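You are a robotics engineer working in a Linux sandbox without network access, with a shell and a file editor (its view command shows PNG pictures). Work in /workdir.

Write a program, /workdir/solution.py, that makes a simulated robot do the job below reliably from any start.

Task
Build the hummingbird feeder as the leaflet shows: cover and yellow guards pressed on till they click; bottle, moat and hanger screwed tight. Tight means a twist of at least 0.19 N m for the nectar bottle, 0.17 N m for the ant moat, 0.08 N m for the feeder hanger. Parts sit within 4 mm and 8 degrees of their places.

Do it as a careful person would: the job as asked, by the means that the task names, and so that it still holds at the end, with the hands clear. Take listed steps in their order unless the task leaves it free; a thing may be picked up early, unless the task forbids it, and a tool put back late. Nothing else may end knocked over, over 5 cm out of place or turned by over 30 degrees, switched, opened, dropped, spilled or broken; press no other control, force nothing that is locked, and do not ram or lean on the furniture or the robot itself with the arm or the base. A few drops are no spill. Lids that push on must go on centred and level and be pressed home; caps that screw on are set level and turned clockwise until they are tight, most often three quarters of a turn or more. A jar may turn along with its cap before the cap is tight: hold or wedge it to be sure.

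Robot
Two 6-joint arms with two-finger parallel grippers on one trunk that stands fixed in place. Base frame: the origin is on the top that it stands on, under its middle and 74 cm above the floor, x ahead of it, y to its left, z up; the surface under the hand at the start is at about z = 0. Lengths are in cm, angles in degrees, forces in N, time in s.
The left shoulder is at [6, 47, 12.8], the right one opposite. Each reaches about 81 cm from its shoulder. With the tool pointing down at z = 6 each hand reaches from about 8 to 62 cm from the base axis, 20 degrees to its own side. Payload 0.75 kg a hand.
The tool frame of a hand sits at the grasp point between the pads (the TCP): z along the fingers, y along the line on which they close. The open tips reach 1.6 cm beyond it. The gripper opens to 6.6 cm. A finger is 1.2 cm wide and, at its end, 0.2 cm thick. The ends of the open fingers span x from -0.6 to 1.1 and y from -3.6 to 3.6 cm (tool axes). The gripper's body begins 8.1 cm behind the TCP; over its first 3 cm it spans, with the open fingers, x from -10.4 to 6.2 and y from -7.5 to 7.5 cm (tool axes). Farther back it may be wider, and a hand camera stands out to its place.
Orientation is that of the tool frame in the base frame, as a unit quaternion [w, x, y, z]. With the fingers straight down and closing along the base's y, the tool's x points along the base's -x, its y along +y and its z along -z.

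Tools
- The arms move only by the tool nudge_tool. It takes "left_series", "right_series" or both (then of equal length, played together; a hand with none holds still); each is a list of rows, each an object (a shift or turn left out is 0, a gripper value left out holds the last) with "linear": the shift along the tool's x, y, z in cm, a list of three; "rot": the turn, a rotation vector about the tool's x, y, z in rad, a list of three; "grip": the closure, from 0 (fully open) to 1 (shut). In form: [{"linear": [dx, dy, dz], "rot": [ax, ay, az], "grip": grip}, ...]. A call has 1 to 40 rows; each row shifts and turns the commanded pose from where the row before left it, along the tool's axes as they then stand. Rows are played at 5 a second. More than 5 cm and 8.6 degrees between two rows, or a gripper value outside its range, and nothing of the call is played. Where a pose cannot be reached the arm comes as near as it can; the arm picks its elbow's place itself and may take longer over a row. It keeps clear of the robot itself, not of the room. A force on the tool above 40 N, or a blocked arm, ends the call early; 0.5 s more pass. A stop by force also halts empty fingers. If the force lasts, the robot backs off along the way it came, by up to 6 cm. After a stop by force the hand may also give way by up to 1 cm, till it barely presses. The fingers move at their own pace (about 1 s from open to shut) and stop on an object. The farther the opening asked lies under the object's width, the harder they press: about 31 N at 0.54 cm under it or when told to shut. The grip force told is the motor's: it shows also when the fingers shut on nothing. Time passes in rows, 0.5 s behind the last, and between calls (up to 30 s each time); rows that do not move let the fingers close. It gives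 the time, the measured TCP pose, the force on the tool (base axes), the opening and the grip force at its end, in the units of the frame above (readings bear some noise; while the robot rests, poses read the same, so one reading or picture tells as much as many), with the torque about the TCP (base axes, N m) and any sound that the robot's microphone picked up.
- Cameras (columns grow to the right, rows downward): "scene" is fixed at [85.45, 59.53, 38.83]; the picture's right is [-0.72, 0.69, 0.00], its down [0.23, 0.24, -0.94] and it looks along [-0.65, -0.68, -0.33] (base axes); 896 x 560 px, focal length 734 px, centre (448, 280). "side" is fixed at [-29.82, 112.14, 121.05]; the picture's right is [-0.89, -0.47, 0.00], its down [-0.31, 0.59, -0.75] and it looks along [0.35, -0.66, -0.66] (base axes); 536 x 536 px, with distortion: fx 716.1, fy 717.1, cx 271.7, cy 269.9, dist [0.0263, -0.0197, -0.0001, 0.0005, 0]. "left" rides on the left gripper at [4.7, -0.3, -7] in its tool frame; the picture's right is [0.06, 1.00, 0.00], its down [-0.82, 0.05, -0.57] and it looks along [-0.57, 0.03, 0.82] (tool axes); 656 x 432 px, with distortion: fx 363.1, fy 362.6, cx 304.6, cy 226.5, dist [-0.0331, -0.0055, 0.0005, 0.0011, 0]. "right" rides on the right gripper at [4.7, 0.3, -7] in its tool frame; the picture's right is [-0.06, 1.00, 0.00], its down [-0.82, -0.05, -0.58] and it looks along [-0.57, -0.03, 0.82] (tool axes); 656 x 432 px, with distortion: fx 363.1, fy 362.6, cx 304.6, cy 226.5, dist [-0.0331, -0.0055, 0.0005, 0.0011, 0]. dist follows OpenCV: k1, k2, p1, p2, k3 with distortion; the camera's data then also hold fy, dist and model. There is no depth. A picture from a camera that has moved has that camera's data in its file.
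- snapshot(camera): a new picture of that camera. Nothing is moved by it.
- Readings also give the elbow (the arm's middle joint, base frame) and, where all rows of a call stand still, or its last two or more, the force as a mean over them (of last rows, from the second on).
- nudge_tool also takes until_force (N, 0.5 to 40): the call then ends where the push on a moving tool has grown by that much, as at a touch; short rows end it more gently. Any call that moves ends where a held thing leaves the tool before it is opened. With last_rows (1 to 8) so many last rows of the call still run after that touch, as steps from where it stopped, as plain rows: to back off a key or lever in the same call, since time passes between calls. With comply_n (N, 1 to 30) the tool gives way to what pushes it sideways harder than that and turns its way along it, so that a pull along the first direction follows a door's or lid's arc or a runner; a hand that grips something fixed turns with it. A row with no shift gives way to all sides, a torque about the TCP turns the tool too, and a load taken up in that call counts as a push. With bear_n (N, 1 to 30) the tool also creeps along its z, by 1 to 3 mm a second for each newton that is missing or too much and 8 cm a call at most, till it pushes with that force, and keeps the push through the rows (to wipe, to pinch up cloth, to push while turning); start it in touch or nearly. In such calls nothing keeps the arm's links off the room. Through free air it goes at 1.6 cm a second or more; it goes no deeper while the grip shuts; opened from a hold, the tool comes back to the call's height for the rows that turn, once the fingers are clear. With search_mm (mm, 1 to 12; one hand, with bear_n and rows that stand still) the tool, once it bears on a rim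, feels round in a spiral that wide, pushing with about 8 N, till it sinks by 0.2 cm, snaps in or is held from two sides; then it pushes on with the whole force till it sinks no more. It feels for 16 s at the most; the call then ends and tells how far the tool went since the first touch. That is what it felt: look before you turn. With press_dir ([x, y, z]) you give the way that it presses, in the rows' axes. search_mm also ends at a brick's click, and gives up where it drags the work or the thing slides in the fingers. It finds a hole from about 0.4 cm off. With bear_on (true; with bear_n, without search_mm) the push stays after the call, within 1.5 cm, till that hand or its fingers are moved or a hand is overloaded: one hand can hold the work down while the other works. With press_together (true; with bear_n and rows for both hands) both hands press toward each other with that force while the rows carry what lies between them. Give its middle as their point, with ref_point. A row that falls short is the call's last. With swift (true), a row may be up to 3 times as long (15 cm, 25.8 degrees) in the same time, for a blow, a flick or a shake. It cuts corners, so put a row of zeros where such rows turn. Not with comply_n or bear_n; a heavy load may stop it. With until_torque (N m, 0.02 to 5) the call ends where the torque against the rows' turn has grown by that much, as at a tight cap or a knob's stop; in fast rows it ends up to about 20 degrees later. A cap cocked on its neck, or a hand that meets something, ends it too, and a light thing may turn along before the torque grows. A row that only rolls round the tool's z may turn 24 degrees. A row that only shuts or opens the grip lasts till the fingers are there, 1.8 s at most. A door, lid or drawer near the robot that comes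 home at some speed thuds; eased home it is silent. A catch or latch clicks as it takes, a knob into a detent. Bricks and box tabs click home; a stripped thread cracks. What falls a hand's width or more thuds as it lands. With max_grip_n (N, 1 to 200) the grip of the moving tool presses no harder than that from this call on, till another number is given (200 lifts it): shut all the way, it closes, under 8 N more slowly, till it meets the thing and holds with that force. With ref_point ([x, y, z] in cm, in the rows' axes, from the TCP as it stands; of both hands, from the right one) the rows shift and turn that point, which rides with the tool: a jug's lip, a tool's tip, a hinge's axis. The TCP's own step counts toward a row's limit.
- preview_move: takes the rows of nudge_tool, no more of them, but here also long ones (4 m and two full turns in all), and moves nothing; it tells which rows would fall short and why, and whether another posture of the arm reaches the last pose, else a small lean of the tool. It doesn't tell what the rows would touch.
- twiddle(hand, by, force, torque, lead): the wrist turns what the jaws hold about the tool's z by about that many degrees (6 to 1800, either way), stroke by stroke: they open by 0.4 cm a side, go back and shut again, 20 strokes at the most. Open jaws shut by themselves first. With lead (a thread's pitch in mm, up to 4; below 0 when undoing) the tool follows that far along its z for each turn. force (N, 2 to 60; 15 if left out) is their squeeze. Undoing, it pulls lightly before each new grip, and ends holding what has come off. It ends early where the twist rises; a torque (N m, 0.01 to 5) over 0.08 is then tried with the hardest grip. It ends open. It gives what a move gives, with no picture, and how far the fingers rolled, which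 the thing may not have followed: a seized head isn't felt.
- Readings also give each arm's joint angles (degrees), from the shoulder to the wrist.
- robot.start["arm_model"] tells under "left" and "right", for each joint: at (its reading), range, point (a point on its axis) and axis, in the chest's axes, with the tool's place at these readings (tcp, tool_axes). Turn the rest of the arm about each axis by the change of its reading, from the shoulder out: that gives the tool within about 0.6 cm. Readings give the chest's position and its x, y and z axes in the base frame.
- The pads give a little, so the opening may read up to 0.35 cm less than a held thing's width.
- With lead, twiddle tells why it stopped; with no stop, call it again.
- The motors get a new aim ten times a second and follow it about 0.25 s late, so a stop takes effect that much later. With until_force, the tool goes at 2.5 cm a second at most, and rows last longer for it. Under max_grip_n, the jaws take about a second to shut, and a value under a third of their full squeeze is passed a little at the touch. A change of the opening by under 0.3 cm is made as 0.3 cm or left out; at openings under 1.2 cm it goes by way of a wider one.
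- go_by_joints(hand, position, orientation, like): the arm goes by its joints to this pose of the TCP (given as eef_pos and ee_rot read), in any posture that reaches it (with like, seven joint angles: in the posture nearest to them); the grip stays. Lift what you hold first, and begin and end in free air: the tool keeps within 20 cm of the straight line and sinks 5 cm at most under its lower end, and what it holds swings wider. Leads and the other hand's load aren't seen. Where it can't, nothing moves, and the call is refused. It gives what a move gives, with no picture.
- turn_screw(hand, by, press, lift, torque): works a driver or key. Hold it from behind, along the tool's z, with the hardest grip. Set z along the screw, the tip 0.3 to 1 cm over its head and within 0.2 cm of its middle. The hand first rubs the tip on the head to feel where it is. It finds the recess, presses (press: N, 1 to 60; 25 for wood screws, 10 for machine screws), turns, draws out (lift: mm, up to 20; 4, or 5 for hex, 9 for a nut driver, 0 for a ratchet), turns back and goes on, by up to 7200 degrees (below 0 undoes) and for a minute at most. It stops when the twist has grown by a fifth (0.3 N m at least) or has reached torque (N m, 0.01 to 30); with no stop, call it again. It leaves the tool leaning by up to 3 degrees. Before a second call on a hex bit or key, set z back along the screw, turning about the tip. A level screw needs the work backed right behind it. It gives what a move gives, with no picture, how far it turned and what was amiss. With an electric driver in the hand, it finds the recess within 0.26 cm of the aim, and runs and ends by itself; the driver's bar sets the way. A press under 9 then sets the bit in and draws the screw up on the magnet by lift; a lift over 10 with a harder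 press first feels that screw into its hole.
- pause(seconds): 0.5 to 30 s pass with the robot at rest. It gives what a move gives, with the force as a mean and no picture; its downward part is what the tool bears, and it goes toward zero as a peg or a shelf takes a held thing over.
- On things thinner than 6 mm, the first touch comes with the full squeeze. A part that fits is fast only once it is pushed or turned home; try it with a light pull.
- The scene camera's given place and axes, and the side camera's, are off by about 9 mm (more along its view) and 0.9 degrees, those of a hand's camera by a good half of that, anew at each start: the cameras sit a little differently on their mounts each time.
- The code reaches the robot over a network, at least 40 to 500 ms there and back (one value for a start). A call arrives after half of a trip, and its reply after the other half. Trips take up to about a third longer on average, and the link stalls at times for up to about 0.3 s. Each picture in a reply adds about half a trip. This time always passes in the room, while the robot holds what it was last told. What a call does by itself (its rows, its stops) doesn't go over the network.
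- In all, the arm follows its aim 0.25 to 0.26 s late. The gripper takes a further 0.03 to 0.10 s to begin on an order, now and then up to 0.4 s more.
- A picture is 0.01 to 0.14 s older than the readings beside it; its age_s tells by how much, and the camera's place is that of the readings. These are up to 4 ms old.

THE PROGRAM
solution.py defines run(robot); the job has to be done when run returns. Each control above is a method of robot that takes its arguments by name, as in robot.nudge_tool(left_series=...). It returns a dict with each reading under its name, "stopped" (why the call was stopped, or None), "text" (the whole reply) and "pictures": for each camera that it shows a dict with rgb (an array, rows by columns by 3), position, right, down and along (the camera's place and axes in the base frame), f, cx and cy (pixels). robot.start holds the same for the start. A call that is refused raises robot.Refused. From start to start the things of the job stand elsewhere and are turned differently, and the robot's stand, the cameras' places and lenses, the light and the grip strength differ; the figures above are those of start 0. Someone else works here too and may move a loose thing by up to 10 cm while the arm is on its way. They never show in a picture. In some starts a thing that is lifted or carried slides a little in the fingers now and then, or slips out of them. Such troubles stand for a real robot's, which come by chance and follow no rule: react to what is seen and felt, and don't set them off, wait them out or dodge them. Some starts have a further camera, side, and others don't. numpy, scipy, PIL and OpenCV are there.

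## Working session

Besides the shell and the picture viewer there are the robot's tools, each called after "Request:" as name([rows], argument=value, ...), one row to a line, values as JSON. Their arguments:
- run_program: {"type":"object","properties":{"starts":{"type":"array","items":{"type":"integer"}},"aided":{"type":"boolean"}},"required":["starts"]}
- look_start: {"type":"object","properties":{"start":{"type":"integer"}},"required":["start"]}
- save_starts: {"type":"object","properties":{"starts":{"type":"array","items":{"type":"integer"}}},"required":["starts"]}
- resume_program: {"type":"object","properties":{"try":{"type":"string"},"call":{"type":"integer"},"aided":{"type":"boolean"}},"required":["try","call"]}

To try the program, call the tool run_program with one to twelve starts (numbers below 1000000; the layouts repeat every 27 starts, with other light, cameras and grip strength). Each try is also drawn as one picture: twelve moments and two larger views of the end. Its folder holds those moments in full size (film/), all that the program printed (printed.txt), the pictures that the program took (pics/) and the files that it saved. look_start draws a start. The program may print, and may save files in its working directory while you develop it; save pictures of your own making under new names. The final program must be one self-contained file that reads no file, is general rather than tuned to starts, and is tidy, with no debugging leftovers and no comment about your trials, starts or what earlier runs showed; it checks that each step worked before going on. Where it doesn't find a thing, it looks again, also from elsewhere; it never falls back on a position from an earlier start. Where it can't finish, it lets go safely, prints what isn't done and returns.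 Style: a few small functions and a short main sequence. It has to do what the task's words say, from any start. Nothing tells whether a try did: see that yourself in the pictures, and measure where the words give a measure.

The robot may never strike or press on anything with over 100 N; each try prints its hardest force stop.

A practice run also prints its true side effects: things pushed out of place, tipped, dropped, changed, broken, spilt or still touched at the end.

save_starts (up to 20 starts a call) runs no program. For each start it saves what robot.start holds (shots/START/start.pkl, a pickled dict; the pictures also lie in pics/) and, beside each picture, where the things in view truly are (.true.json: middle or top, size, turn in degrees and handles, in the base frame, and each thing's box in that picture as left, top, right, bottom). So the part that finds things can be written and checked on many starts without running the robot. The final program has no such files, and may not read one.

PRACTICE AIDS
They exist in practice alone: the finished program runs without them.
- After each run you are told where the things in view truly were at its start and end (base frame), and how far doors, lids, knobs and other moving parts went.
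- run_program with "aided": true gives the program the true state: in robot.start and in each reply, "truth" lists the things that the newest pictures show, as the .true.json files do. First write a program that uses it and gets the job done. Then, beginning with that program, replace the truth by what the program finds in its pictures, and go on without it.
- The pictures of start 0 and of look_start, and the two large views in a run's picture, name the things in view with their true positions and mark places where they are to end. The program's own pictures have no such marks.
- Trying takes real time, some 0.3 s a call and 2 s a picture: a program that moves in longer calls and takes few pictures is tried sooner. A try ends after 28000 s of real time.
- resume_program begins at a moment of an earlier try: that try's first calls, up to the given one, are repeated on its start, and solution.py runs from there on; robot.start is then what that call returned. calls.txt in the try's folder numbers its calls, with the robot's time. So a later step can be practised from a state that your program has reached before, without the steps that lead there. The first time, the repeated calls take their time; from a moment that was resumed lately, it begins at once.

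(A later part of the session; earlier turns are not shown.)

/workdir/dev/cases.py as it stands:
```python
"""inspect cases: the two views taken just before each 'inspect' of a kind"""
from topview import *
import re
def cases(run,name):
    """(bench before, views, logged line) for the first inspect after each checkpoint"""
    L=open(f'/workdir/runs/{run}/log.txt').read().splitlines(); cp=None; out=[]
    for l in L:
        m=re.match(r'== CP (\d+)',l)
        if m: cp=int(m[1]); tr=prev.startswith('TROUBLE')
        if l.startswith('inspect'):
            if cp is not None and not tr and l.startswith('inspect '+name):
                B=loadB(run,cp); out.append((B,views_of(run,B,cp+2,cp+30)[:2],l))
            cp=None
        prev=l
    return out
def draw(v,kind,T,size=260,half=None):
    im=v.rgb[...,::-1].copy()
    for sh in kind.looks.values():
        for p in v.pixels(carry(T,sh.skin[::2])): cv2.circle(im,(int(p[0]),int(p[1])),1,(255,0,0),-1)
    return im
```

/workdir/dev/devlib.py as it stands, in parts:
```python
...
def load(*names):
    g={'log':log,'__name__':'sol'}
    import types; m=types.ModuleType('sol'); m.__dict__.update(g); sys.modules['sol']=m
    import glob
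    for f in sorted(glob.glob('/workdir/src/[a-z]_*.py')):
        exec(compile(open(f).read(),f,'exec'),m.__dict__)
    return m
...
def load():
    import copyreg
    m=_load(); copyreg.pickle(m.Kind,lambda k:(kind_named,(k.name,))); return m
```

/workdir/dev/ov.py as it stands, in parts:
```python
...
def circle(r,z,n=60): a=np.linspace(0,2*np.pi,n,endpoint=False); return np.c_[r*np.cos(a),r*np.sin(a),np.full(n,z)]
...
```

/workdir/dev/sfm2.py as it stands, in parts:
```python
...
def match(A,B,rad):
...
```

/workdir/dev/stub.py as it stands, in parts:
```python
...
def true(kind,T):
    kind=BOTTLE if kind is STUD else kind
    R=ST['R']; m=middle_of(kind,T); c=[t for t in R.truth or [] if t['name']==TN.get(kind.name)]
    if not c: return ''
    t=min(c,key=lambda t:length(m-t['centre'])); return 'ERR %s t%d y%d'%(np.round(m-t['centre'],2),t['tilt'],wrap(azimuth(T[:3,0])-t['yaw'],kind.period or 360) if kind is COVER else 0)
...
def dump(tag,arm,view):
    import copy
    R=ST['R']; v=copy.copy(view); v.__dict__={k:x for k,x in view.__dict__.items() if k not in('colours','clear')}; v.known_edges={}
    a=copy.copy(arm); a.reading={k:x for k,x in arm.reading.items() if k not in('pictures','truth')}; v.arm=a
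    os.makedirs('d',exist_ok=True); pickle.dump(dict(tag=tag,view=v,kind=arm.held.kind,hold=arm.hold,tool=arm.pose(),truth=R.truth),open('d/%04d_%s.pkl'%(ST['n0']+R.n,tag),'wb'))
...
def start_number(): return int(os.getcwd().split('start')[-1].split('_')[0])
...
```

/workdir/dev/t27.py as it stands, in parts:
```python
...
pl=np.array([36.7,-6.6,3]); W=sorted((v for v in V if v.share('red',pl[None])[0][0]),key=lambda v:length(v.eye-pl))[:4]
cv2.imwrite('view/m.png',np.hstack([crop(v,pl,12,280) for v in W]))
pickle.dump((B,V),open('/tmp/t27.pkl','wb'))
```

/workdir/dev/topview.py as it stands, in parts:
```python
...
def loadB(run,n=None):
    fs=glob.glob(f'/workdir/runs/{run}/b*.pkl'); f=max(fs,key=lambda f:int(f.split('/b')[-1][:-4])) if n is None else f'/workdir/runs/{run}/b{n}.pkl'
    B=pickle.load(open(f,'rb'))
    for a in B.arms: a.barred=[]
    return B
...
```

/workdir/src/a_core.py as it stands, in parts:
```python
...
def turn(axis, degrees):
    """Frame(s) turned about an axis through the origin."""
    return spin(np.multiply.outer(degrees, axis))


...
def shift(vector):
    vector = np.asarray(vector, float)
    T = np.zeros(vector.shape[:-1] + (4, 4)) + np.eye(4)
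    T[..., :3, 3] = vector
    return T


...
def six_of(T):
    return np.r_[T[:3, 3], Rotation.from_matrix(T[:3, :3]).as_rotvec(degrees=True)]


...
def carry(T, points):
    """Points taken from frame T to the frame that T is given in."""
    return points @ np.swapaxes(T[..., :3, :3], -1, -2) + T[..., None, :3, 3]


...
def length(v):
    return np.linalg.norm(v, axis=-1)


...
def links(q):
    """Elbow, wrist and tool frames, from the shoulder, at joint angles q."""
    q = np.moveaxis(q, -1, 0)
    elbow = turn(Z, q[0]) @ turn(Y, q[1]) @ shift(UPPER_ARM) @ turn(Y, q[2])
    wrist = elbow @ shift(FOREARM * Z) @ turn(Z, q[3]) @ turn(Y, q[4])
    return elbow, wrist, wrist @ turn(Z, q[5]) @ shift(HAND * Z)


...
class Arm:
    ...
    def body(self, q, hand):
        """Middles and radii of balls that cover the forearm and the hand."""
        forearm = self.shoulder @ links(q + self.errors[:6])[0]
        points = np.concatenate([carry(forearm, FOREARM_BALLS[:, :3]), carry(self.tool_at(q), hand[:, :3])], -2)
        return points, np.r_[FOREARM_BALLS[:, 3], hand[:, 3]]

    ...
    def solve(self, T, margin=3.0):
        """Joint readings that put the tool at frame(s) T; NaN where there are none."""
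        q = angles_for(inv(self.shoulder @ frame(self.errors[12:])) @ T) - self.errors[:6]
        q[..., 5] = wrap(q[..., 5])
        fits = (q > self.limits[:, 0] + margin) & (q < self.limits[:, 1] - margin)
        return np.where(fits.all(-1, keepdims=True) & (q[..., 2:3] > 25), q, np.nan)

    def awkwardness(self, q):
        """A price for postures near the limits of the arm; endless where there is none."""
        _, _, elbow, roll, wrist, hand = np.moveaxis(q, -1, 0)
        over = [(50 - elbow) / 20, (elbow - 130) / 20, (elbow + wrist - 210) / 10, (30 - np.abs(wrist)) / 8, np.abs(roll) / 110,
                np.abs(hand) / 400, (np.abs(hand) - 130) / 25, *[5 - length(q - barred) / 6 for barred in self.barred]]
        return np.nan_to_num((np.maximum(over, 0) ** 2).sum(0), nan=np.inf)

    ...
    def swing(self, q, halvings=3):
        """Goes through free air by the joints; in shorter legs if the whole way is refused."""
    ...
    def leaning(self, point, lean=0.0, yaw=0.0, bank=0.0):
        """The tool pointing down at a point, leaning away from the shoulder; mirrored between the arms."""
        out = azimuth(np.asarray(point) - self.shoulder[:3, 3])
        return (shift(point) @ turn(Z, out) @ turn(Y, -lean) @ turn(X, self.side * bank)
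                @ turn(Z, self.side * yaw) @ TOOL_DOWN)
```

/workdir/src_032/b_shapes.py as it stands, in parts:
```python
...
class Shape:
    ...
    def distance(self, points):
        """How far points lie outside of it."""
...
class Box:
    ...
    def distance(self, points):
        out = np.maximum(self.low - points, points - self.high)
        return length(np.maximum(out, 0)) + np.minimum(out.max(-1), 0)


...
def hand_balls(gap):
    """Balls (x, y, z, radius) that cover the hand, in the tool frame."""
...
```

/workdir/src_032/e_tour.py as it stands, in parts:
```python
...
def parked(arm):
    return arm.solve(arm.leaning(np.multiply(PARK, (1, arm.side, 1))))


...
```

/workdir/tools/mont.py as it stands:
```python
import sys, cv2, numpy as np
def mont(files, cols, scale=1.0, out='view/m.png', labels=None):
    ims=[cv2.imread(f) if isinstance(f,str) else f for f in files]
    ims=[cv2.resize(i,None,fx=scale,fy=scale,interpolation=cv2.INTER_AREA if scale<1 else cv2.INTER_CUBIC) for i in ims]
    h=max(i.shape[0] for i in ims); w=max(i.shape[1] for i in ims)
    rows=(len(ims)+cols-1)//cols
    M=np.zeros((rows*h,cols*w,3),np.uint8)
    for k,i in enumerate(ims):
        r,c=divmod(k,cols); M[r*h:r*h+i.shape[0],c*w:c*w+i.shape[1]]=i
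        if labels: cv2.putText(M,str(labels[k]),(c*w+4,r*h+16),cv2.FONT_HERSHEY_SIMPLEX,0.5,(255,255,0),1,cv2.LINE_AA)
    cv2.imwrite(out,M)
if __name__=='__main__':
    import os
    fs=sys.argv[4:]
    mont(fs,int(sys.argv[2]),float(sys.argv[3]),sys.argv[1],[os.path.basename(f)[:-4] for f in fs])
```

```bash
cd /workdir; grep -A3 preview_move runs/016_start27/calls_full.txt | cut -c1-420 | head -14; grep -n "preview" dev/*.py | head -5; sed -n 1,60p dev/devlib.py | cut -c1-200; cat dev/ov.py | cut -c1-200 | head -30
```

```text
--- 1 preview_move {'left_series': [{'linear': [1.7236753545193295, -7.198670075541404, -3.497295771059405], 'rot': [-0.36727406719832467, -0.39200999923279384, -0.5673401682473116]}]}
left hand would fall short: row 1 (row 1: the arm can't take that pose from this posture; short by 4.7 cm and 25.0 degrees; another posture of the arm reaches the last pose)
--- 2 go_by_joints {'hand': 'left', 'position': [33.58960720563655, -7.115922611137748, 19.625204862423153], 'orientation': [0.45034030885418896, 0.581773661072798, 0.6430993699724881, -0.21249991492717285], 'like': [61.0275, 20.14, 0.0, 90.695, 24.77, 13.1875, -44.59]}
time_s: 571.5
import numpy as np, pickle, os, time, sys
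np.set_printoptions(precision=2,suppress=True,linewidth=220)
_T0=time.time()
LOGFILE=[None]
def log(*a):
    s=' '.join((f'{x:.2f}' if isinstance(x,(float,np.floating)) else str(x)) for x in a)
    if LOGFILE[0]: open(LOGFILE[0],'a').write(s+'\n')
    else: print(s)
class Rec:
    """wraps the robot: logs every call; can be pickled without the robot"""
    def __init__(s,robot): s._r=robot; s.start=robot.start; s.Refused=robot.Refused; s.n=0; s.truth=robot.start.get('truth'); LOGFILE[0]=os.path.abspath('log.txt')
    def __getstate__(s): return {}
    def __setstate__(s,d): pass
    def __getattr__(s,k):
        if k.startswith('_'): raise AttributeError(k)
        f=getattr(s._r,k)
        def g(**a):
            try: r=f(**a)
            except s._r.Refused as e:
                log('   REFUSED',k,e); raise
            s.n+=1; s.truth=r.get('truth') or s.truth
            extra=[l for l in r['text'].split('\n') if not l.startswith(('left','right','chest','time_s','taken'))]
            open('calls_full.txt','a').write(f'--- {s.n} {k} {str(a)[:600]}\n{r["text"]}\n')
            if extra and k!='snapshot' or r['stopped']: log(f'   [{s.n} {k}]',r['stopped'] or '','|',' | '.join(extra))
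            return r
        return g
def load(*names):
    g={'log':log,'__name__':'sol'}
    import types; m=types.ModuleType('sol'); m.__dict__.update(g); sys.modules['sol']=m
    import glob
    for f in sorted(glob.glob('/workdir/src/[a-z]_*.py')):
        exec(compile(open(f).read(),f,'exec'),m.__dict__)
    return m
def kind_named(n): return [k for k in sys.modules['sol'].KINDS+[sys.modules['sol'].STUD] if k.name==n][0]
_load=load
def load():
    import copyreg
    m=_load(); copyreg.pickle(m.Kind,lambda k:(kind_named,(k.name,))); return m
import sys,pickle,time; sys.path.insert(0,'/workdir/dev'); sys.path.insert(0,'/workdir/tools')
import devlib; S=devlib.load()
from sol import *
from mont import mont
def crop(v,c,half,out=480,draw=None,gain=1.0,img=None):
    c=np.array(c,float); p=v.pixels(c); d=length(c-v.eye); r=363*half/d*1.1
    s=out/(2*r); M=np.array([[s,0,out/2-s*p[0]],[0,s,out/2-s*p[1]]])
    im=cv2.warpAffine(v.rgb[...,::-1] if img is None else img,M,(out,out),flags=cv2.INTER_CUBIC)
    if gain!=1: im=np.clip(255*(im/255.)**(1/gain),0,255).astype(np.uint8)
    for pts,col in (draw(v) if draw else []):
        u=(v.pixels(pts)*s+M[:,2])
        for x,y in u:
            if 0<=x<out and 0<=y<out: cv2.circle(im,(int(x*16),int(y*16)),12,col,-1,cv2.LINE_AA,4)
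    return im
def outline(im,v,c,half,shape,T,col=(255,255,0)):
    """draws a shape's silhouette into a crop"""
    out=im.shape[0]; c=np.array(c,float); p=v.pixels(c); r=363*half/length(c-v.eye)*1.1; s=out/(2*r); n=130
    g=(np.stack(np.meshgrid(np.arange(n),np.arange(n)),-1).reshape(-1,2)+.5)*out/n-.5
    rays=v.rays((g-out/2)/s+p)@T[:3,:3]; eyes=np.tile(carry(inv(T),v.eye[None]),(len(rays),1))
    d=cv2.resize(shape.graze(eyes,rays,0.3)[1].reshape(n,n),(out,out)); m=(d<0).astype(np.uint8)
    im[(cv2.dilate(m,np.ones((2,2)))-m)>0]=col; return im
def circle(r,z,n=60): a=np.linspace(0,2*np.pi,n,endpoint=False); return np.c_[r*np.cos(a),r*np.sin(a),np.full(n,z)]
def fix(v): v.known_edges={}; v.gap=getattr(v,'gap',6.6); return v
def M_(s):
    D=pickle.load(open(f'/workdir/runs/006_start{s}/meas.pkl','rb'))
    for v in D['views']+[v for n,l in D['shots'].items() if n!='hand' for v in l]: fix(v)
    for a in D['arms']: a.cast=cast_of([v for v in D['views'] if v.arm is a])
    return D
def th(D,n): return [t for t in D['truth'] if t['name']==n]
import glob
```

```bash
cd /workdir; cat > solution.py <<'E'
import sys; sys.path.insert(0,'/workdir/dev')
from stub import *
def run(robot):
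    reading=dict(robot.start); arms=[Arm(robot,n,reading) for n in('left','right')]; arms[0].other,arms[1].other=arms[::-1]
    arm=arms[0]; arms[1].swing(parked(arms[1])); arm.swing(arm.solve(arm.leaning((28,26,16))))
    rng=np.random.default_rng(start_number()); out=[]
    while len(out)<900:
        k=rng.random()
        if k<.5: a=rng.uniform(-110,20); p=np.array([6,47,0])+turn(Z,a)[:3,0]*rng.uniform(10,24)+Z*rng.uniform(1.5,5)
        elif k<.85: a=rng.uniform(-60,110); p=turn(Z,a)[:3,0]*rng.uniform(5,18)+Z*rng.uniform(1.5,5)
        else: p=np.array([rng.uniform(18,50),rng.uniform(-20,50),rng.uniform(1,12)])
        T=arm.leaning(p,rng.uniform(-50,60),rng.uniform(-120,120),rng.uniform(-35,35)); q=arm.solve(T); U=shift(9*Z)@T
        if not np.isfinite(arm.awkwardness(q)) or arm.awkwardness(q)>12 or np.isnan(arm.solve(U)).any(): continue
        fr=[arm.shoulder@links(arm.sent)[2],U,T]
        rows=[{'linear':s[:3].tolist(),'rot':np.radians(s[3:]).tolist()} for s in (six_of(inv(a)@b) for a,b in zip(fr,fr[1:]))]
        r=robot.preview_move(left_series=rows); out.append((q,T,r['text']))
    print(r.keys()); pickle.dump((out,arm.shoulder),open('prev.pkl','wb'))
E
```

```text
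(no output)
```

Request:
run_program(starts=[36], aided=true)

```text
start 36: the program ran to its end; ended at 145 s after 902 calls; force stops 0; side effects: none; picture: runs/034_start36/film.png
truly, at the start (base frame, cm): feeder basin middle [27.4, -1.1, 1.5], turned -90.0 degrees; perch ring middle [32.1, -26.8, 0.8], turned -99.0 degrees; plastic flower middle [18.3, 43.0, 0.8], turned 112.0 degrees; plastic flower middle [29.4, 25.0, 1.5], turned -92.0 degrees; plastic flower middle [31.7, 15.2, 1.5], turned 126.0 degrees; plastic flower middle [13.0, 11.6, 0.8], turned -165.0 degrees; feeder cover middle [44.5, -14.0, 1.6], turned -90.0 degrees; bee guard middle [7.0, 8.7, 0.8], turned -137.0 degrees; bee guard middle [12.5, 21.8, 0.8], turned 84.0 degrees; bee guard middle [38.7, -4.1, 0.8], turned 51.0 degrees; bee guard middle [24.1, 26.2, 1.5], turned -87.0 degrees; nectar bottle middle [40.9, 38.9, 2.7], turned -50.0 degrees; ant moat middle [41.5, 17.9, 2.7], turned -80.0 degrees; feeder hanger middle [27.9, 40.5, 1.1], turned -29.0 degrees; flower board middle [25.8, 21.8, 0.8], turned -92.0 degrees; bottle board middle [41.7, 16.8, 1.2], turned -80.0 degrees
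truly, at the end (base frame, cm): feeder basin middle [27.4, -1.1, 1.5], turned -90.0 degrees; perch ring middle [32.1, -26.8, 0.8], turned -99.0 degrees; plastic flower middle [18.3, 43.0, 0.8], turned 112.0 degrees; plastic flower middle [29.4, 25.0, 1.5], turned -92.0 degrees; plastic flower middle [31.7, 15.2, 1.5], turned 126.0 degrees; plastic flower middle [13.0, 11.6, 0.8], turned -165.0 degrees; feeder cover middle [44.5, -14.0, 1.6], turned -90.0 degrees; bee guard middle [7.0, 8.7, 0.8], turned -137.0 degrees; bee guard middle [12.5, 21.8, 0.8], turned 84.0 degrees; bee guard middle [38.7, -4.1, 0.8], turned 51.0 degrees; bee guard middle [24.1, 26.2, 1.5], turned -87.0 degrees; nectar bottle middle [40.9, 38.9, 2.7], turned -50.0 degrees; ant moat middle [41.5, 17.9, 2.7], turned -80.0 degrees; feeder hanger middle [27.9, 40.5, 1.1], turned -29.0 degrees; flower board middle [25.8, 21.8, 0.8], turned -92.0 degrees; bottle board middle [41.7, 16.8, 1.2], turned -80.0 degrees
dict_keys(['stopped', 'text', 'every row is in reach', 'truth', 'pictures'])
```

```bash
cd /workdir; cat > /tmp/t.py <<'E'
import sys; sys.path.insert(0,'/workdir/dev')
from cases import *
from collections import Counter
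out,sh=pickle.load(open('runs/034_start36/prev.pkl','rb'))
for t,n in Counter(re.sub(r'\d+\.\d','N',o[2]) for o in out).most_common(7): print(n,t[:260])
q=np.array([o[0] for o in out]); T=np.array([o[1] for o in out])
bad=np.array([("body" in o[2]) for o in out]); row1=np.array(['row 1' in o[2] for o in out]); short=np.array([float((re.findall(r'short by ([\d.]+) cm',o[2]) or [0])[-1]) for o in out])
im=np.full((760,480,3),255,np.uint8)
for t,b,r,s in zip(T,bad,row1,short):
    cv2.circle(im,(int((t[0,3]+12)*9),int((60-t[1,3])*9)),3,(0,0,255) if b and not r else (255,0,255) if b else (200,200,0) if s>0 else (0,160,0),-1)
for c in((0,0),(6,47)): cv2.drawMarker(im,(int((c[0]+12)*9),int((60-c[1])*9)),(0,0,0))
cv2.imwrite('view/m.png',im)
pickle.dump((q,T,bad,row1,short,sh),open('/tmp/prev.pkl','wb'))
E
python3 /tmp/t.py
```

```text
486 every row is in reach
148 left hand would fall short: row 2 (row 2: the arm would meet the robot's body; short by N cm and N degrees; no clear posture reaches the last pose from here)
59 left hand would fall short: row 1, 2 (row 1: the arm would meet the robot's body; short by N cm and N degrees; no clear posture reaches the last pose from here)
43 left hand would fall short: row 2 (row 2: the arm would meet the robot's body; short by N cm and N degrees; no clear posture reaches the last pose from here; it does with the tool turned by [N, N, -N] degrees about the base axes)
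29 left hand would fall short: row 2 (row 2: the arm would meet the robot's body; short by N cm and N degrees; no clear posture reaches the last pose from here; it does with the tool turned by [-N, N, N] degrees about the base axes)
25 left hand would fall short: row 2 (row 2: the arm would meet the robot's body; short by N cm and N degrees; no clear posture reaches the last pose from here; it does with the tool turned by [-N, N, -N] degrees about the base axes)
17 left hand would fall short: row 2 (row 2: joint 6 at its end (1 is at the shoulder); short by N cm and N degrees; another posture of the arm reaches the last pose)
```

View /workdir/view/m.png

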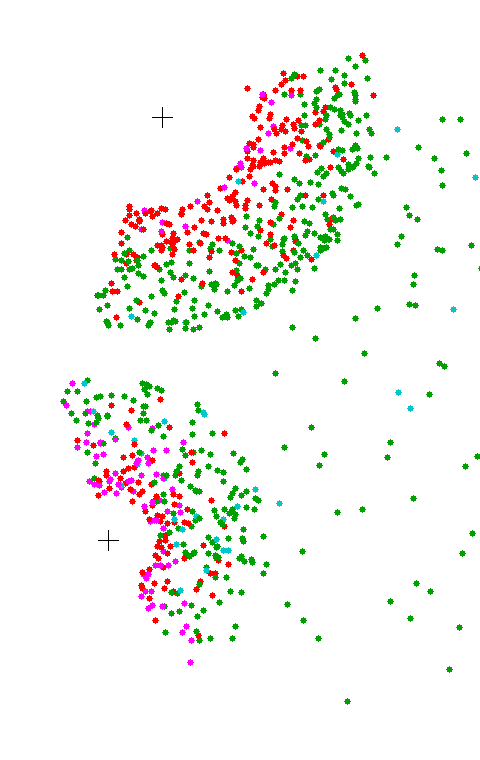

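```bash
cd /workdir; cat > /tmp/t.py <<'E'
import sys; sys.path.insert(0,'/workdir/dev')
from cases import *
from scipy.optimize import minimize, differential_evolution
q,T,bad,row1,short,sh=pickle.load(open('/tmp/prev.pkl','rb'))
B=loadB('033_start36'); arm=B.arms[0]; arm.errors=np.zeros(18); arm.shoulder=sh
H=hand_balls(6.6); pts,rad=arm.body(q,H); ok=bad|(short==0)
pl=sh@shift(-sh[2,3]*Z)
for name,shape,F,sel in(('plinth',PLINTH,pl,ok&(T[:,1,3]>21)),('post',POST,np.eye(4),ok&(T[:,1,3]<21))):
    d=(shape.distance(carry(inv(F),pts))-rad); c=d.min(1)
    print(name,[(lo,int((bad&sel&(c>=lo)&(c<lo+1)).sum()),int((~bad&sel&(c>=lo)&(c<lo+1)).sum())) for lo in range(-3,7)])
    fing=np.r_[np.zeros(6+len(PALM),bool),np.ones(len(H)-len(PALM),bool)]
    k=sel&bad&~row1&(short<1.5)&(c>0)
    for i in np.flatnonzero(k)[:14]:
        p=carry(inv(F),pts[i]); r=length(p[:,:2])-rad
        print('  c%.1f short %.1f'%(c[i],short[i]),'tcp r %.1f z %.1f'%(length((inv(F)@T[i])[:2,3]),T[i,2,3]),'fing r %.1f'%r[fing].min(),'palm r %.1f z %.1f'%(r[~fing].min(),p[~fing][r[~fing].argmin(),2]),q[i].round())
E
python3 /tmp/t.py
```

```text
plinth [(-3, 32, 0), (-2, 20, 4), (-1, 34, 2), (0, 31, 7), (1, 26, 13), (2, 12, 45), (3, 1, 25), (4, 0, 38), (5, 0, 32), (6, 0, 29)]
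  c1.3 short 0.4 tcp r 22.9 z 2.1 fing r 15.7 palm r 4.3 z 41.9 [-151.    6.  164.   87.   59.  -94.]
  c0.9 short 0.6 tcp r 17.0 z 3.9 fing r 9.4 palm r -2.7 z 38.8 [ 12. -24. 153. -11.  50.  74.]
  c2.1 short 1.1 tcp r 21.1 z 4.8 fing r 12.1 palm r -3.2 z 43.3 [-70. -15. 157. -56.  55. 167.]
post [(-3, 40, 2), (-2, 23, 10), (-1, 11, 12), (0, 9, 13), (1, 1, 22), (2, 0, 15), (3, 0, 15), (4, 0, 15), (5, 0, 12), (6, 0, 12)]
  c0.3 short 0.6 tcp r 7.8 z 4.1 fing r 3.9 palm r 5.4 z 15.2 [-105.    5.  133.   67.   19.   26.]
  c0.2 short 1.3 tcp r 7.3 z 3.9 fing r 4.6 palm r 5.8 z 14.5 [-76.  15. 116. -49.  44. 144.]
```

```bash
cd /workdir; cat > /tmp/t.py <<'E'
import sys; sys.path.insert(0,'/workdir/dev')
from cases import *
from scipy.optimize import minimize, differential_evolution
q,T,bad,row1,short,sh=pickle.load(open('/tmp/prev.pkl','rb'))
B=loadB('033_start36'); arm=B.arms[0]; arm.errors=np.zeros(18); arm.shoulder=sh
H=hand_balls(6.6); pts,rad=arm.body(q,H); ok=(bad|(short==0))
for name,c0,sel,bounds in(('plinth',sh[:3,3]*(1,1,0),ok&(T[:,1,3]>21)&(T[:,0,3]<32),[(6,14),(-1,6),(4,12),(5,16),(3,11),(10,30),(-1,3),(-2,2)]),('post',np.zeros(3),ok&(T[:,1,3]<21)&(T[:,0,3]<20),[(2,7),(0,8),(2,7),(5,16),(1,6),(30,60),(-1,3),(-2,2)])):
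    p=(pts[sel]-c0).astype(np.float32); b=bad[sel]
    def clr(x):
        r=np.hypot(p[...,0]-x[7],p[...,1]); d=np.min([np.hypot(np.maximum(r-x[i],0),np.maximum(p[...,2]-x[i+1],0))+np.minimum(np.maximum(r-x[i],p[...,2]-x[i+1]),0) for i in(0,2,4)],0)-rad
        return d.min(1)-x[6]
    f=lambda x:np.log1p(np.exp(np.clip(3*clr(x)*np.where(b,1,-1),-20,20))).clip(0,5).sum()
    r=differential_evolution(f,bounds,maxiter=40,popsize=8,seed=0,polish=False); c=clr(r.x)
    print(name,r.x,r.fun,[(lo,int((b&(c>=lo)&(c<lo+.5)).sum()),int((~b&(c>=lo)&(c<lo+.5)).sum())) for lo in np.arange(-2,2.5,.5).tolist()])
E
time python3 /tmp/t.py
```

```text
plinth [ 9.45  5.44  5.44  6.64  5.25 13.83  1.39  0.01] 36.98886925039774 [(-2.0, 27, 0), (-1.5, 24, 1), (-1.0, 16, 0), (-0.5, 14, 6), (0.0, 6, 14), (0.5, 2, 15), (1.0, 0, 24), (1.5, 0, 21), (2.0, 0, 22)]
post [ 6.58  4.35  2.8   8.94  1.22 39.01  0.18 -1.93] 42.90624204300805 [(-2.0, 29, 1), (-1.5, 17, 1), (-1.0, 13, 4), (-0.5, 12, 4), (0.0, 7, 9), (0.5, 1, 13), (1.0, 0, 12), (1.5, 0, 10), (2.0, 0, 12)]
real	0m25.867s
user	0m25.996s
sys	0m0.056s
```

```bash
cd /workdir; grep -n "stopped\|TROUBLE" runs/033_start37/log.txt | cut -c1-170 | head; n=$(grep -n "stopped" runs/033_start37/log.txt | head -1 | cut -d: -f1); sed -n "$((n-22)),$((n+3))p" runs/033_start37/log.txt | grep -v " off " | sed 's/  */ /g; s/\[ /[/g; s/ \]/]/g' | cut -c1-140
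```

```text
308:TROUBLE the bee guard did not click
394:TROUBLE the feeder is not where it was
402:   [634 nudge_tool] stopped in row 3 (right hand): the force on the tool passed its limit at 67 N (the readings are from after the stop); the commanded pose is now th
494:TROUBLE the bee guard is not to be found
592:TROUBLE the bee guard is not to be found
684:TROUBLE the bee guard is not to be found
782:TROUBLE the bee guard is not to be found
plan bee guard right pitch 0 grip 0 cost 0.26 stop None
 travel right [58.67 30.01 68.3 -1.3 81.65 -5.68] 1 0
 confirm bee guard 0.67 [0.06 0.11 -0. 0. -0. -0.03] ERR [-0.34 0.25 -0.] t0 y0
 at grasp [-0.03 -0.01 -0.26 0.07 -0.06 0.1] [-0.1 0.6 1.3]
 gripped 1.41 32.8 [-0.5 -0.4 4.7]
 slide [0. 0. 0.] 0.55 202
 hold bee guard gap 1.41 ERR [-0.38 0.31 -0.] t0 y0
 travel right [62.7 17.35 89.8 -1.37 72.62 1.42] 1 0
 slide [0. 0. 0.] 0.51 202
 hold bee guard gap 1.41 ERR [-0.36 0.22 -0.06] t0 y0
 locate cover 0.02 [-0.05 0.15 -0.] ERR [5.64 4.11 -3.38] t1 y0
TROUBLE the feeder is not where it was
== CP 626 t741 todo 4 05:40
 travel left [-4.08 -34.11 118.15 1.05 94.04 -0.3] 1 0
 slide [0. 0. 0.] 0.52 202
 hold bee guard gap 1.41 ERR [-0.33 0.28 -0.02] t0 y0
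 travel right [59.42 1.59 122.28 -1.42 55.88 0.11] 1 0
 slide [-0.02 -0.01 1.4] 0.37 202
 hold bee guard gap 1.41 ERR [-0.27 0.25 0.01] t1 y0
 [634 nudge_tool] stopped in row 3 (right hand): the force on the tool passed its limit at 67 N (the readings are from after the stop); the 
 [635 nudge_tool] | stops so far: 1, the hardest at 67 N
 [636 nudge_tool] | stops so far: 1, the hardest at 67 N
 travel right [3.21 -34.05 118.2 -1.02 95.6 0.36] 1 0
```

```bash
cd /workdir; sed -n "306,345p" runs/033_start37/log.txt | grep -v " off " | sed 's/  */ /g; s/\[ /[/g; s/ \]/]/g' | cut -c1-120 | head -30; sed -n "345,380p" runs/033_start37/log.txt | grep -v " off " | sed 's/  */ /g; s/\[ /[/g; s/ \]/]/g' | cut -c1-120 | grep "locate\|stock\|inspect\|SEEN\|left at\|CP"; ls runs/033_start37/film
```

```text
 bear 25.18 8.04
 bear 31.03 8.03
TROUBLE the bee guard did not click
== CP 469 t559 todo 4 05:37
 travel left [-4.08 -34.11 118.15 1.05 94.04 -0.3] 1 0
 travel right [3.21 -34.05 118.2 -1.02 95.6 0.36] 1 0
 travel left [-18.19 -11.21 113.94 0.91 103.34 24.95] 1 0
 travel left [-17.52 2.81 93.96 0.91 89.31 -10.06] 1 0
 travel left [-39.82 16.66 74.71 0.68 91.65 -19.92] 1 0
 travel left [-56.75 18.14 72.33 0.49 82.43 -34.83] 1 0
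 travel left [-67.67 13.95 78.8 0.37 75.06 70.26] 1 0
 travel left [-72.46 -2.57 99.1 0.52 96.25 15.4] 1 0
 travel left [-62.13 1.22 99.33 12.7 100.77 -19.81] 1 0
 travel left [-46.01 4.48 93.66 -19.1 83.94 -97.23] 1 0
 travel left [-55.73 1.44 102.11 0.19 39.37 -159.55] 1 0
 travel left [-23.36 -10.4 109.16 0.82 69.32 -164.99] 1 0
 travel left [-58.79 -9.88 109.75 17.67 71.39 115.15] 1 0
 travel left [-26.16 -11.36 112.01 -17.46 87.16 74.53] 1 0
 travel left [-28.2 -16.26 112.87 0.81 91.45 -34.93] 1 0
 travel left [-4.08 -34.11 118.15 1.05 94.04 -0.3] 1 0
 travel right [17.56 -11.14 114. -1.02 104.92 -24.6] 1 0
 travel right [16.86 2.88 94.01 -1.09 90.89 10.35] 1 0
 travel right [39.34 16.87 74.75 -1.21 93.23 20.39] 1 0
 travel right [56.4 18.55 72.38 -1.31 84.02 35.42] 1 0
 travel right [67.39 14.52 78.86 -1.36 76.64 -69.54] 1 0
 travel right [72.36 -1.94 99.16 -1.24 97.82 -14.46] 1 0
 travel right [61.88 1.7 99.39 -13.28 102.49 20.63] 1 0
 travel right [45.63 4.76 93.72 18.49 85.35 97.85] 1 0
 travel right [55.41 1.83 102.17 -1.55 40.94 160.65] 1 0
 travel right [22.81 -10.31 109.21 -1.18 70.89 165.43] 1 0
inspect bee guard 0.92 moved [-0.01 0. -0.01] tilt 0.00 at [26.83 39.77 0.79] ERR [-0.67 0.07 -0.01] t0 y0
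 locate cover 0.48 [-0. 0.03 -0.02] ERR [-0.36 0.16 0.01] t0 y3
 left at 6.35 1
SEEN bee guard 0.79 [0.11 -0.02 0.15] 0.04 ERR [-0.41 0.16 0.15] t0 y0
 locate cover 0.41 [0.15 -0.1 -0.03] ERR [-0.41 0.06 -0.] t0 y0
== CP 602 t717 todo 4 05:40
inspect bee guard 0.56 moved [0.17 -0.15 0.] tilt 0.00 at [31.78 -4.74 5.6] ERR [-0.42 0.16 0.] t0 y0
00_0s.png
01_36s.png
02_71s.png
03_133s.png
04_188s.png
05_262s.png
06_400s.png
07_549s.png
08_712s.png
09_834s.png
10_978s.png
11_1143s.png
```

```bash
cd /workdir; sed -n "272,307p" runs/033_start37/log.txt | grep -v "travel" | sed 's/  */ /g; s/\[ /[/g; s/ \]/]/g' | cut -c1-120 | tr '\n' ';' | cut -c1-1500; echo; grep -n "left at 6.35" -B14 runs/033_start37/log.txt | sed 's/  */ /g; s/\[ /[/g; s/ \]/]/g' | cut -c1-120 | tr '\n' ';'; echo; grep -h "^heard" runs/03[23]_start*/calls_full.txt | sed 's/[0-9.]\+/N/g' | sort | uniq -c | sort -rn
```

```text
SEEN bee guard 0.79 [0.01 0.26 0.1] 0.06 ERR [-0.39 0.17 0.1] t0 y0; locate cover 0.72 [-0.06 -0.22 -0.06] ERR [-0.35 0.16 -0.03] t0 y0;== CP 425 t504 todo 4 05:36;inspect bee guard 0.92 moved [0.03 0.06 -0.01] tilt 0.00 at [50.23 36.23 0.79] ERR [-0.57 0.23 -0.01] t0 y0;plan bee guard left pitch -15 grip 0 cost 0.48 stop None; confirm bee guard 1.04 [-0.07 -0.01 0. 0. 0. 0.] ERR [-0.64 0.22 -0.01] t0 y0; off [-0.12 -0.03 -0.14]; off [-0.05 -0.03 -0.03]; at grasp [-0.01 0.02 -0.18 -0.03 -0.28 -0.04] [-0.2 -0.6 -0.3]; gripped 1.40 32.8 [0. 0.3 3.5]; slide [-0.02 0.02 -0.8] 0.57 201; hold bee guard gap 1.40 ERR [-0.66 0.21 0.04] t0 y0; slide [0. 0. 0.] 0.42 201; hold bee guard gap 1.40 ERR [-0.35 0.15 0.04] t1 y0; locate cover 0.68 [-0.02 0.12 -0.] ERR [-0.37 0.28 0.02] t0 y0; goal ERR [-0.37 0.28 0.02] t0 y0; off [-0. 0.09 -0.02]; lower 0.52 [0.02 -0.11 0.56] 0.60; lower 0.00 [-0.04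 -0.15 0.07] 2.80; bear 8.06 7.36; left at 4.99 0; off [0.08 0.11 -0.11]; off [-0. 0.11 0.02]; off [0.06 -0.02 0.18]; bear 8.23 8.16; bear 12.12 8.12; bear 16.72 8.08; bear 21.51 8.07; bear 25.18 8.04; bear 31.03 8.03;

356- travel left [-59.31 39.42 54.32 -11.6 75.2 -126.23] 1 0;357- slide [0. -0.03 -1.2] 0.46 395;358- hold bee guard gap 1.44 ERR [-0.4 -0.01 0.03] t0 y0;359- locate cover 0.48 [-0. 0.03 -0.02] ERR [-0.36 0.16 0.01] t0 y3;360- goal ERR [-0.36 0.16 0.02] t0 y0;361- off [0.18 0.1 -0.58];362- off [0.15 0.15 -0.58];363- off [0.05 0.29 -0.57];364- off [0.02 0.33 -0.52];365- lower 0.52 [0.07 -0.41 1.45] 2.00;366- [589 nudge_tool] | heard: snap;367- lower 0.00 [-0.01 -0.46 1.42] 5.80;368- lower -0.25 [-0.01 -0.44 1.42] 3.60;369- lower -0.50 [0.01 -0.44 1.4] 5.90;370: left at 6.35 1;
     87 heard: snap
      1 heard: thud
```

```bash
cd /workdir; cat > /tmp/t.py <<'E'
import re,glob,numpy as np,collections
for run in('032','033'):
    R=collections.defaultdict(list); tries=collections.defaultdict(list)
    for f in sorted(glob.glob(f'/workdir/runs/{run}_start*/log.txt')):
        kind=None;n=0;offs=[];first=None
        for l in open(f):
            if l.startswith('plan'): kind=l.split()[1]; n=0
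            if l.startswith('  goal'): n+=1; offs=[]; first=True
            m=re.match(r' +off \[(.*?)\]',l)
            if m: offs.append(np.array(m[1].split(),float))
            m=re.match(r' +lower (\S+) \[(.*?)\] (\S+)',l)
            if m and first and offs:
                o=np.array(m[2].split(),float); first=False
                if o[2]<float(m[1])+.25: R[len(offs)].append((np.hypot(*offs[0][:2]),np.hypot(*offs[-1][:2]),np.hypot(*o[:2]),o[:2]@offs[0][:2]/np.hypot(*offs[0][:2]+1e-9)))
            if l.startswith('  left at'): tries[kind].append(n)
    print(run,{k:dict(collections.Counter(v)) for k,v in tries.items()})
    for k in sorted(R): print('  line_up steps',k,len(R[k]),'first off, last off, off after 1st lower, along',np.mean(R[k],0).round(2),np.max(R[k],0).round(2))
E
python3 /tmp/t.py; python3 - <<'E'
import json,glob,numpy as np
r=[]
for f in glob.glob('/workdir/shots/*/pics/*scene*.true.json')+glob.glob('/workdir/shots/*/pics/*side*.true.json'):
    d=json.load(open(f)); d=d if isinstance(d,list) else d.get('things',[])
    for t in d:
        c=np.array(t['centre'][:2]); r.append((round(min(np.hypot(*(c-(6,47))),np.hypot(*(c-(6,-47)))),1),round(np.hypot(*c),1),t['name'],int(f.split('/')[3])%27))
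r=set(r); print(sorted({(a,n,s) for a,b,n,s in r})[:9]); print(sorted({(b,n,s) for a,b,n,s in r})[:9])
E
```

```text
032 {'perch': {1: 12}, 'cover': {1: 14}, 'flower': {1: 32, 2: 1, 3: 1}, 'bee': {1: 22, 2: 1}, 'nectar': {1: 5}, 'ant': {1: 5}, 'hanger': {1: 5}}
  line_up steps 1 38 first off, last off, off after 1st lower, along [ 0.06  0.06  0.07 -0.04] [0.1  0.1  0.15 0.04]
  line_up steps 2 47 first off, last off, off after 1st lower, along [ 0.14  0.06  0.08 -0.02] [0.3 0.1 0.2 0.2]
  line_up steps 3 7 first off, last off, off after 1st lower, along [ 0.18  0.06  0.08 -0.01] [0.3  0.08 0.17 0.16]
  line_up steps 4 7 first off, last off, off after 1st lower, along [0.17 0.09 0.1  0.04] [0.24 0.18 0.21 0.11]
033 {'perch': {1: 13}, 'cover': {1: 9, 2: 2, 4: 1}, 'flower': {1: 46, 3: 1}, 'bee': {1: 43, 3: 1, 6: 1}, 'nectar': {1: 12}, 'ant': {1: 8}, 'hanger': {6: 2, 1: 5}}
  line_up steps 1 71 first off, last off, off after 1st lower, along [ 0.06  0.06  0.08 -0.05] [0.1  0.1  0.18 0.12]
  line_up steps 2 60 first off, last off, off after 1st lower, along [ 0.15  0.06  0.08 -0.02] [0.26 0.1  0.21 0.14]
  line_up steps 3 32 first off, last off, off after 1st lower, along [0.18 0.06 0.08 0.01] [0.38 0.09 0.28 0.28]
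  line_up steps 4 13 first off, last off, off after 1st lower, along [0.16 0.08 0.09 0.02] [0.22 0.21 0.23 0.21]
[(np.float64(12.9), 'plastic flower', 9), (np.float64(13.4), 'feeder hanger', 15), (np.float64(14.5), 'plastic flower', 16), (np.float64(14.6), 'plastic flower', 18), (np.float64(15.0), 'plastic flower', 18), (np.float64(15.5), 'plastic flower', 21), (np.float64(15.7), 'bee guard', 25), (np.float64(15.9), 'feeder hanger', 23), (np.float64(16.2), 'plastic flower', 21)]
[(np.float64(7.6), 'bee guard', 15), (np.float64(8.0), 'bee guard', 17), (np.float64(8.4), 'plastic flower', 2), (np.float64(8.8), 'plastic flower', 0), (np.float64(9.0), 'plastic flower', 14), (np.float64(9.2), 'bee guard', 18), (np.float64(9.2), 'feeder hanger', 22), (np.float64(9.5), 'plastic flower', 20), (np.float64(9.8), 'bee guard', 22)]
```

```bash
cd /workdir; for f in runs/033_start*/log.txt; do awk -v f=$f '/^plan hanger/{p=1;n=0;s=""} p&&/hold hanger|goal|lower 0.00|plan hanger|SEEN han/{s=s"\n"$0} p&&/goal/{n++} p&&/SEEN han/{if(n>3)print f s; p=0}' $f; done | sed 's/  */ /g; s/\[ /[/g; s/ \]/]/g; s/hold hanger//; s/ y0//' | awk '/^ (goal|lower)/{printf "%s", $0; next}{printf "\n%s", $0}' | cut -c1-150
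```

```text
runs/033_start27/log.txt
plan hanger right pitch 75 grip 0 cost 4.81 stop None
  gap 2.09 ERR [-0.1 -0.38 0.04] t90
  gap 2.09 ERR [-0.01 -0.21 -0.1] t0 goal ERR [-0.21 -0.3 0.02] t0 y-1 lower 0.00 [-0.05 0.02 0.68] 6.60
  gap 2.09 ERR [-0. -0.23 -0.12] t0 goal ERR [-0.21 -0.3 0.02] t0 y-1 lower 0.00 [-0.03 0.01 0.68] 5.90
  gap 2.09 ERR [-0.03 -0.24 -0.1] t0 goal ERR [-0.21 -0.3 0.02] t0 y-1 lower 0.00 [-0.03 0.07 0.68] 9.70
  gap 2.09 ERR [-0.07 -0.26 -0.18] t0 goal ERR [-0.21 -0.3 0.02] t0 y-1 lower 0.00 [-0.02 0.03 0.68] 7.70
  gap 2.09 ERR [-0.01 -0.23 -0.11] t0 goal ERR [-0.21 -0.3 0.02] t0 y-1 lower 0.00 [-0.02 -0.01 0.7] 6.30
  gap 2.09 ERR [-0.06 -0.27 -0.09] t0 goal ERR [-0.21 -0.3 0.02] t0 y-1 lower 0.00 [-0.06 0.01 -0.01] 1.00
SEEN hanger 0.64 [-0.08 0.04 0.] 2.56 ERR [-0.3 -0.29 -0.08] t0
runs/033_start46/log.txt
plan hanger left pitch -60 grip 0 cost 3.34 stop None
  gap 2.09 ERR [-0.08 0.45 -0.1] t90
  gap 2.09 ERR [0.04 0.45 0.09] t2 goal ERR [0.31 0.69 0.02] t0 y2
  gap 2.09 ERR [0.04 0.44 0.09] t2 goal ERR [0.31 0.69 0.02] t0 y2
  gap 2.09 ERR [-0.02 0.44 0.06] t2 goal ERR [0.21 0.69 0.02] t0 y2
  gap 2.09 ERR [0. 0.47 0.03] t2 goal ERR [0.21 0.69 0.02] t0 y2
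  gap 2.09 ERR [0.06 0.45 0.07] t2 goal ERR [0.21 0.69 0.02] t0 y2
  gap 2.09 ERR [0.06 0.47 0.13] t1 goal ERR [0.21 0.69 0.02] t0 y2 lower 0.00 [0.02 0. 0.16] 0.20
SEEN hanger 0.76 [0.05 -0.04 0.05] 1.65 ERR [0.21 0.48 -0.04] t0
```

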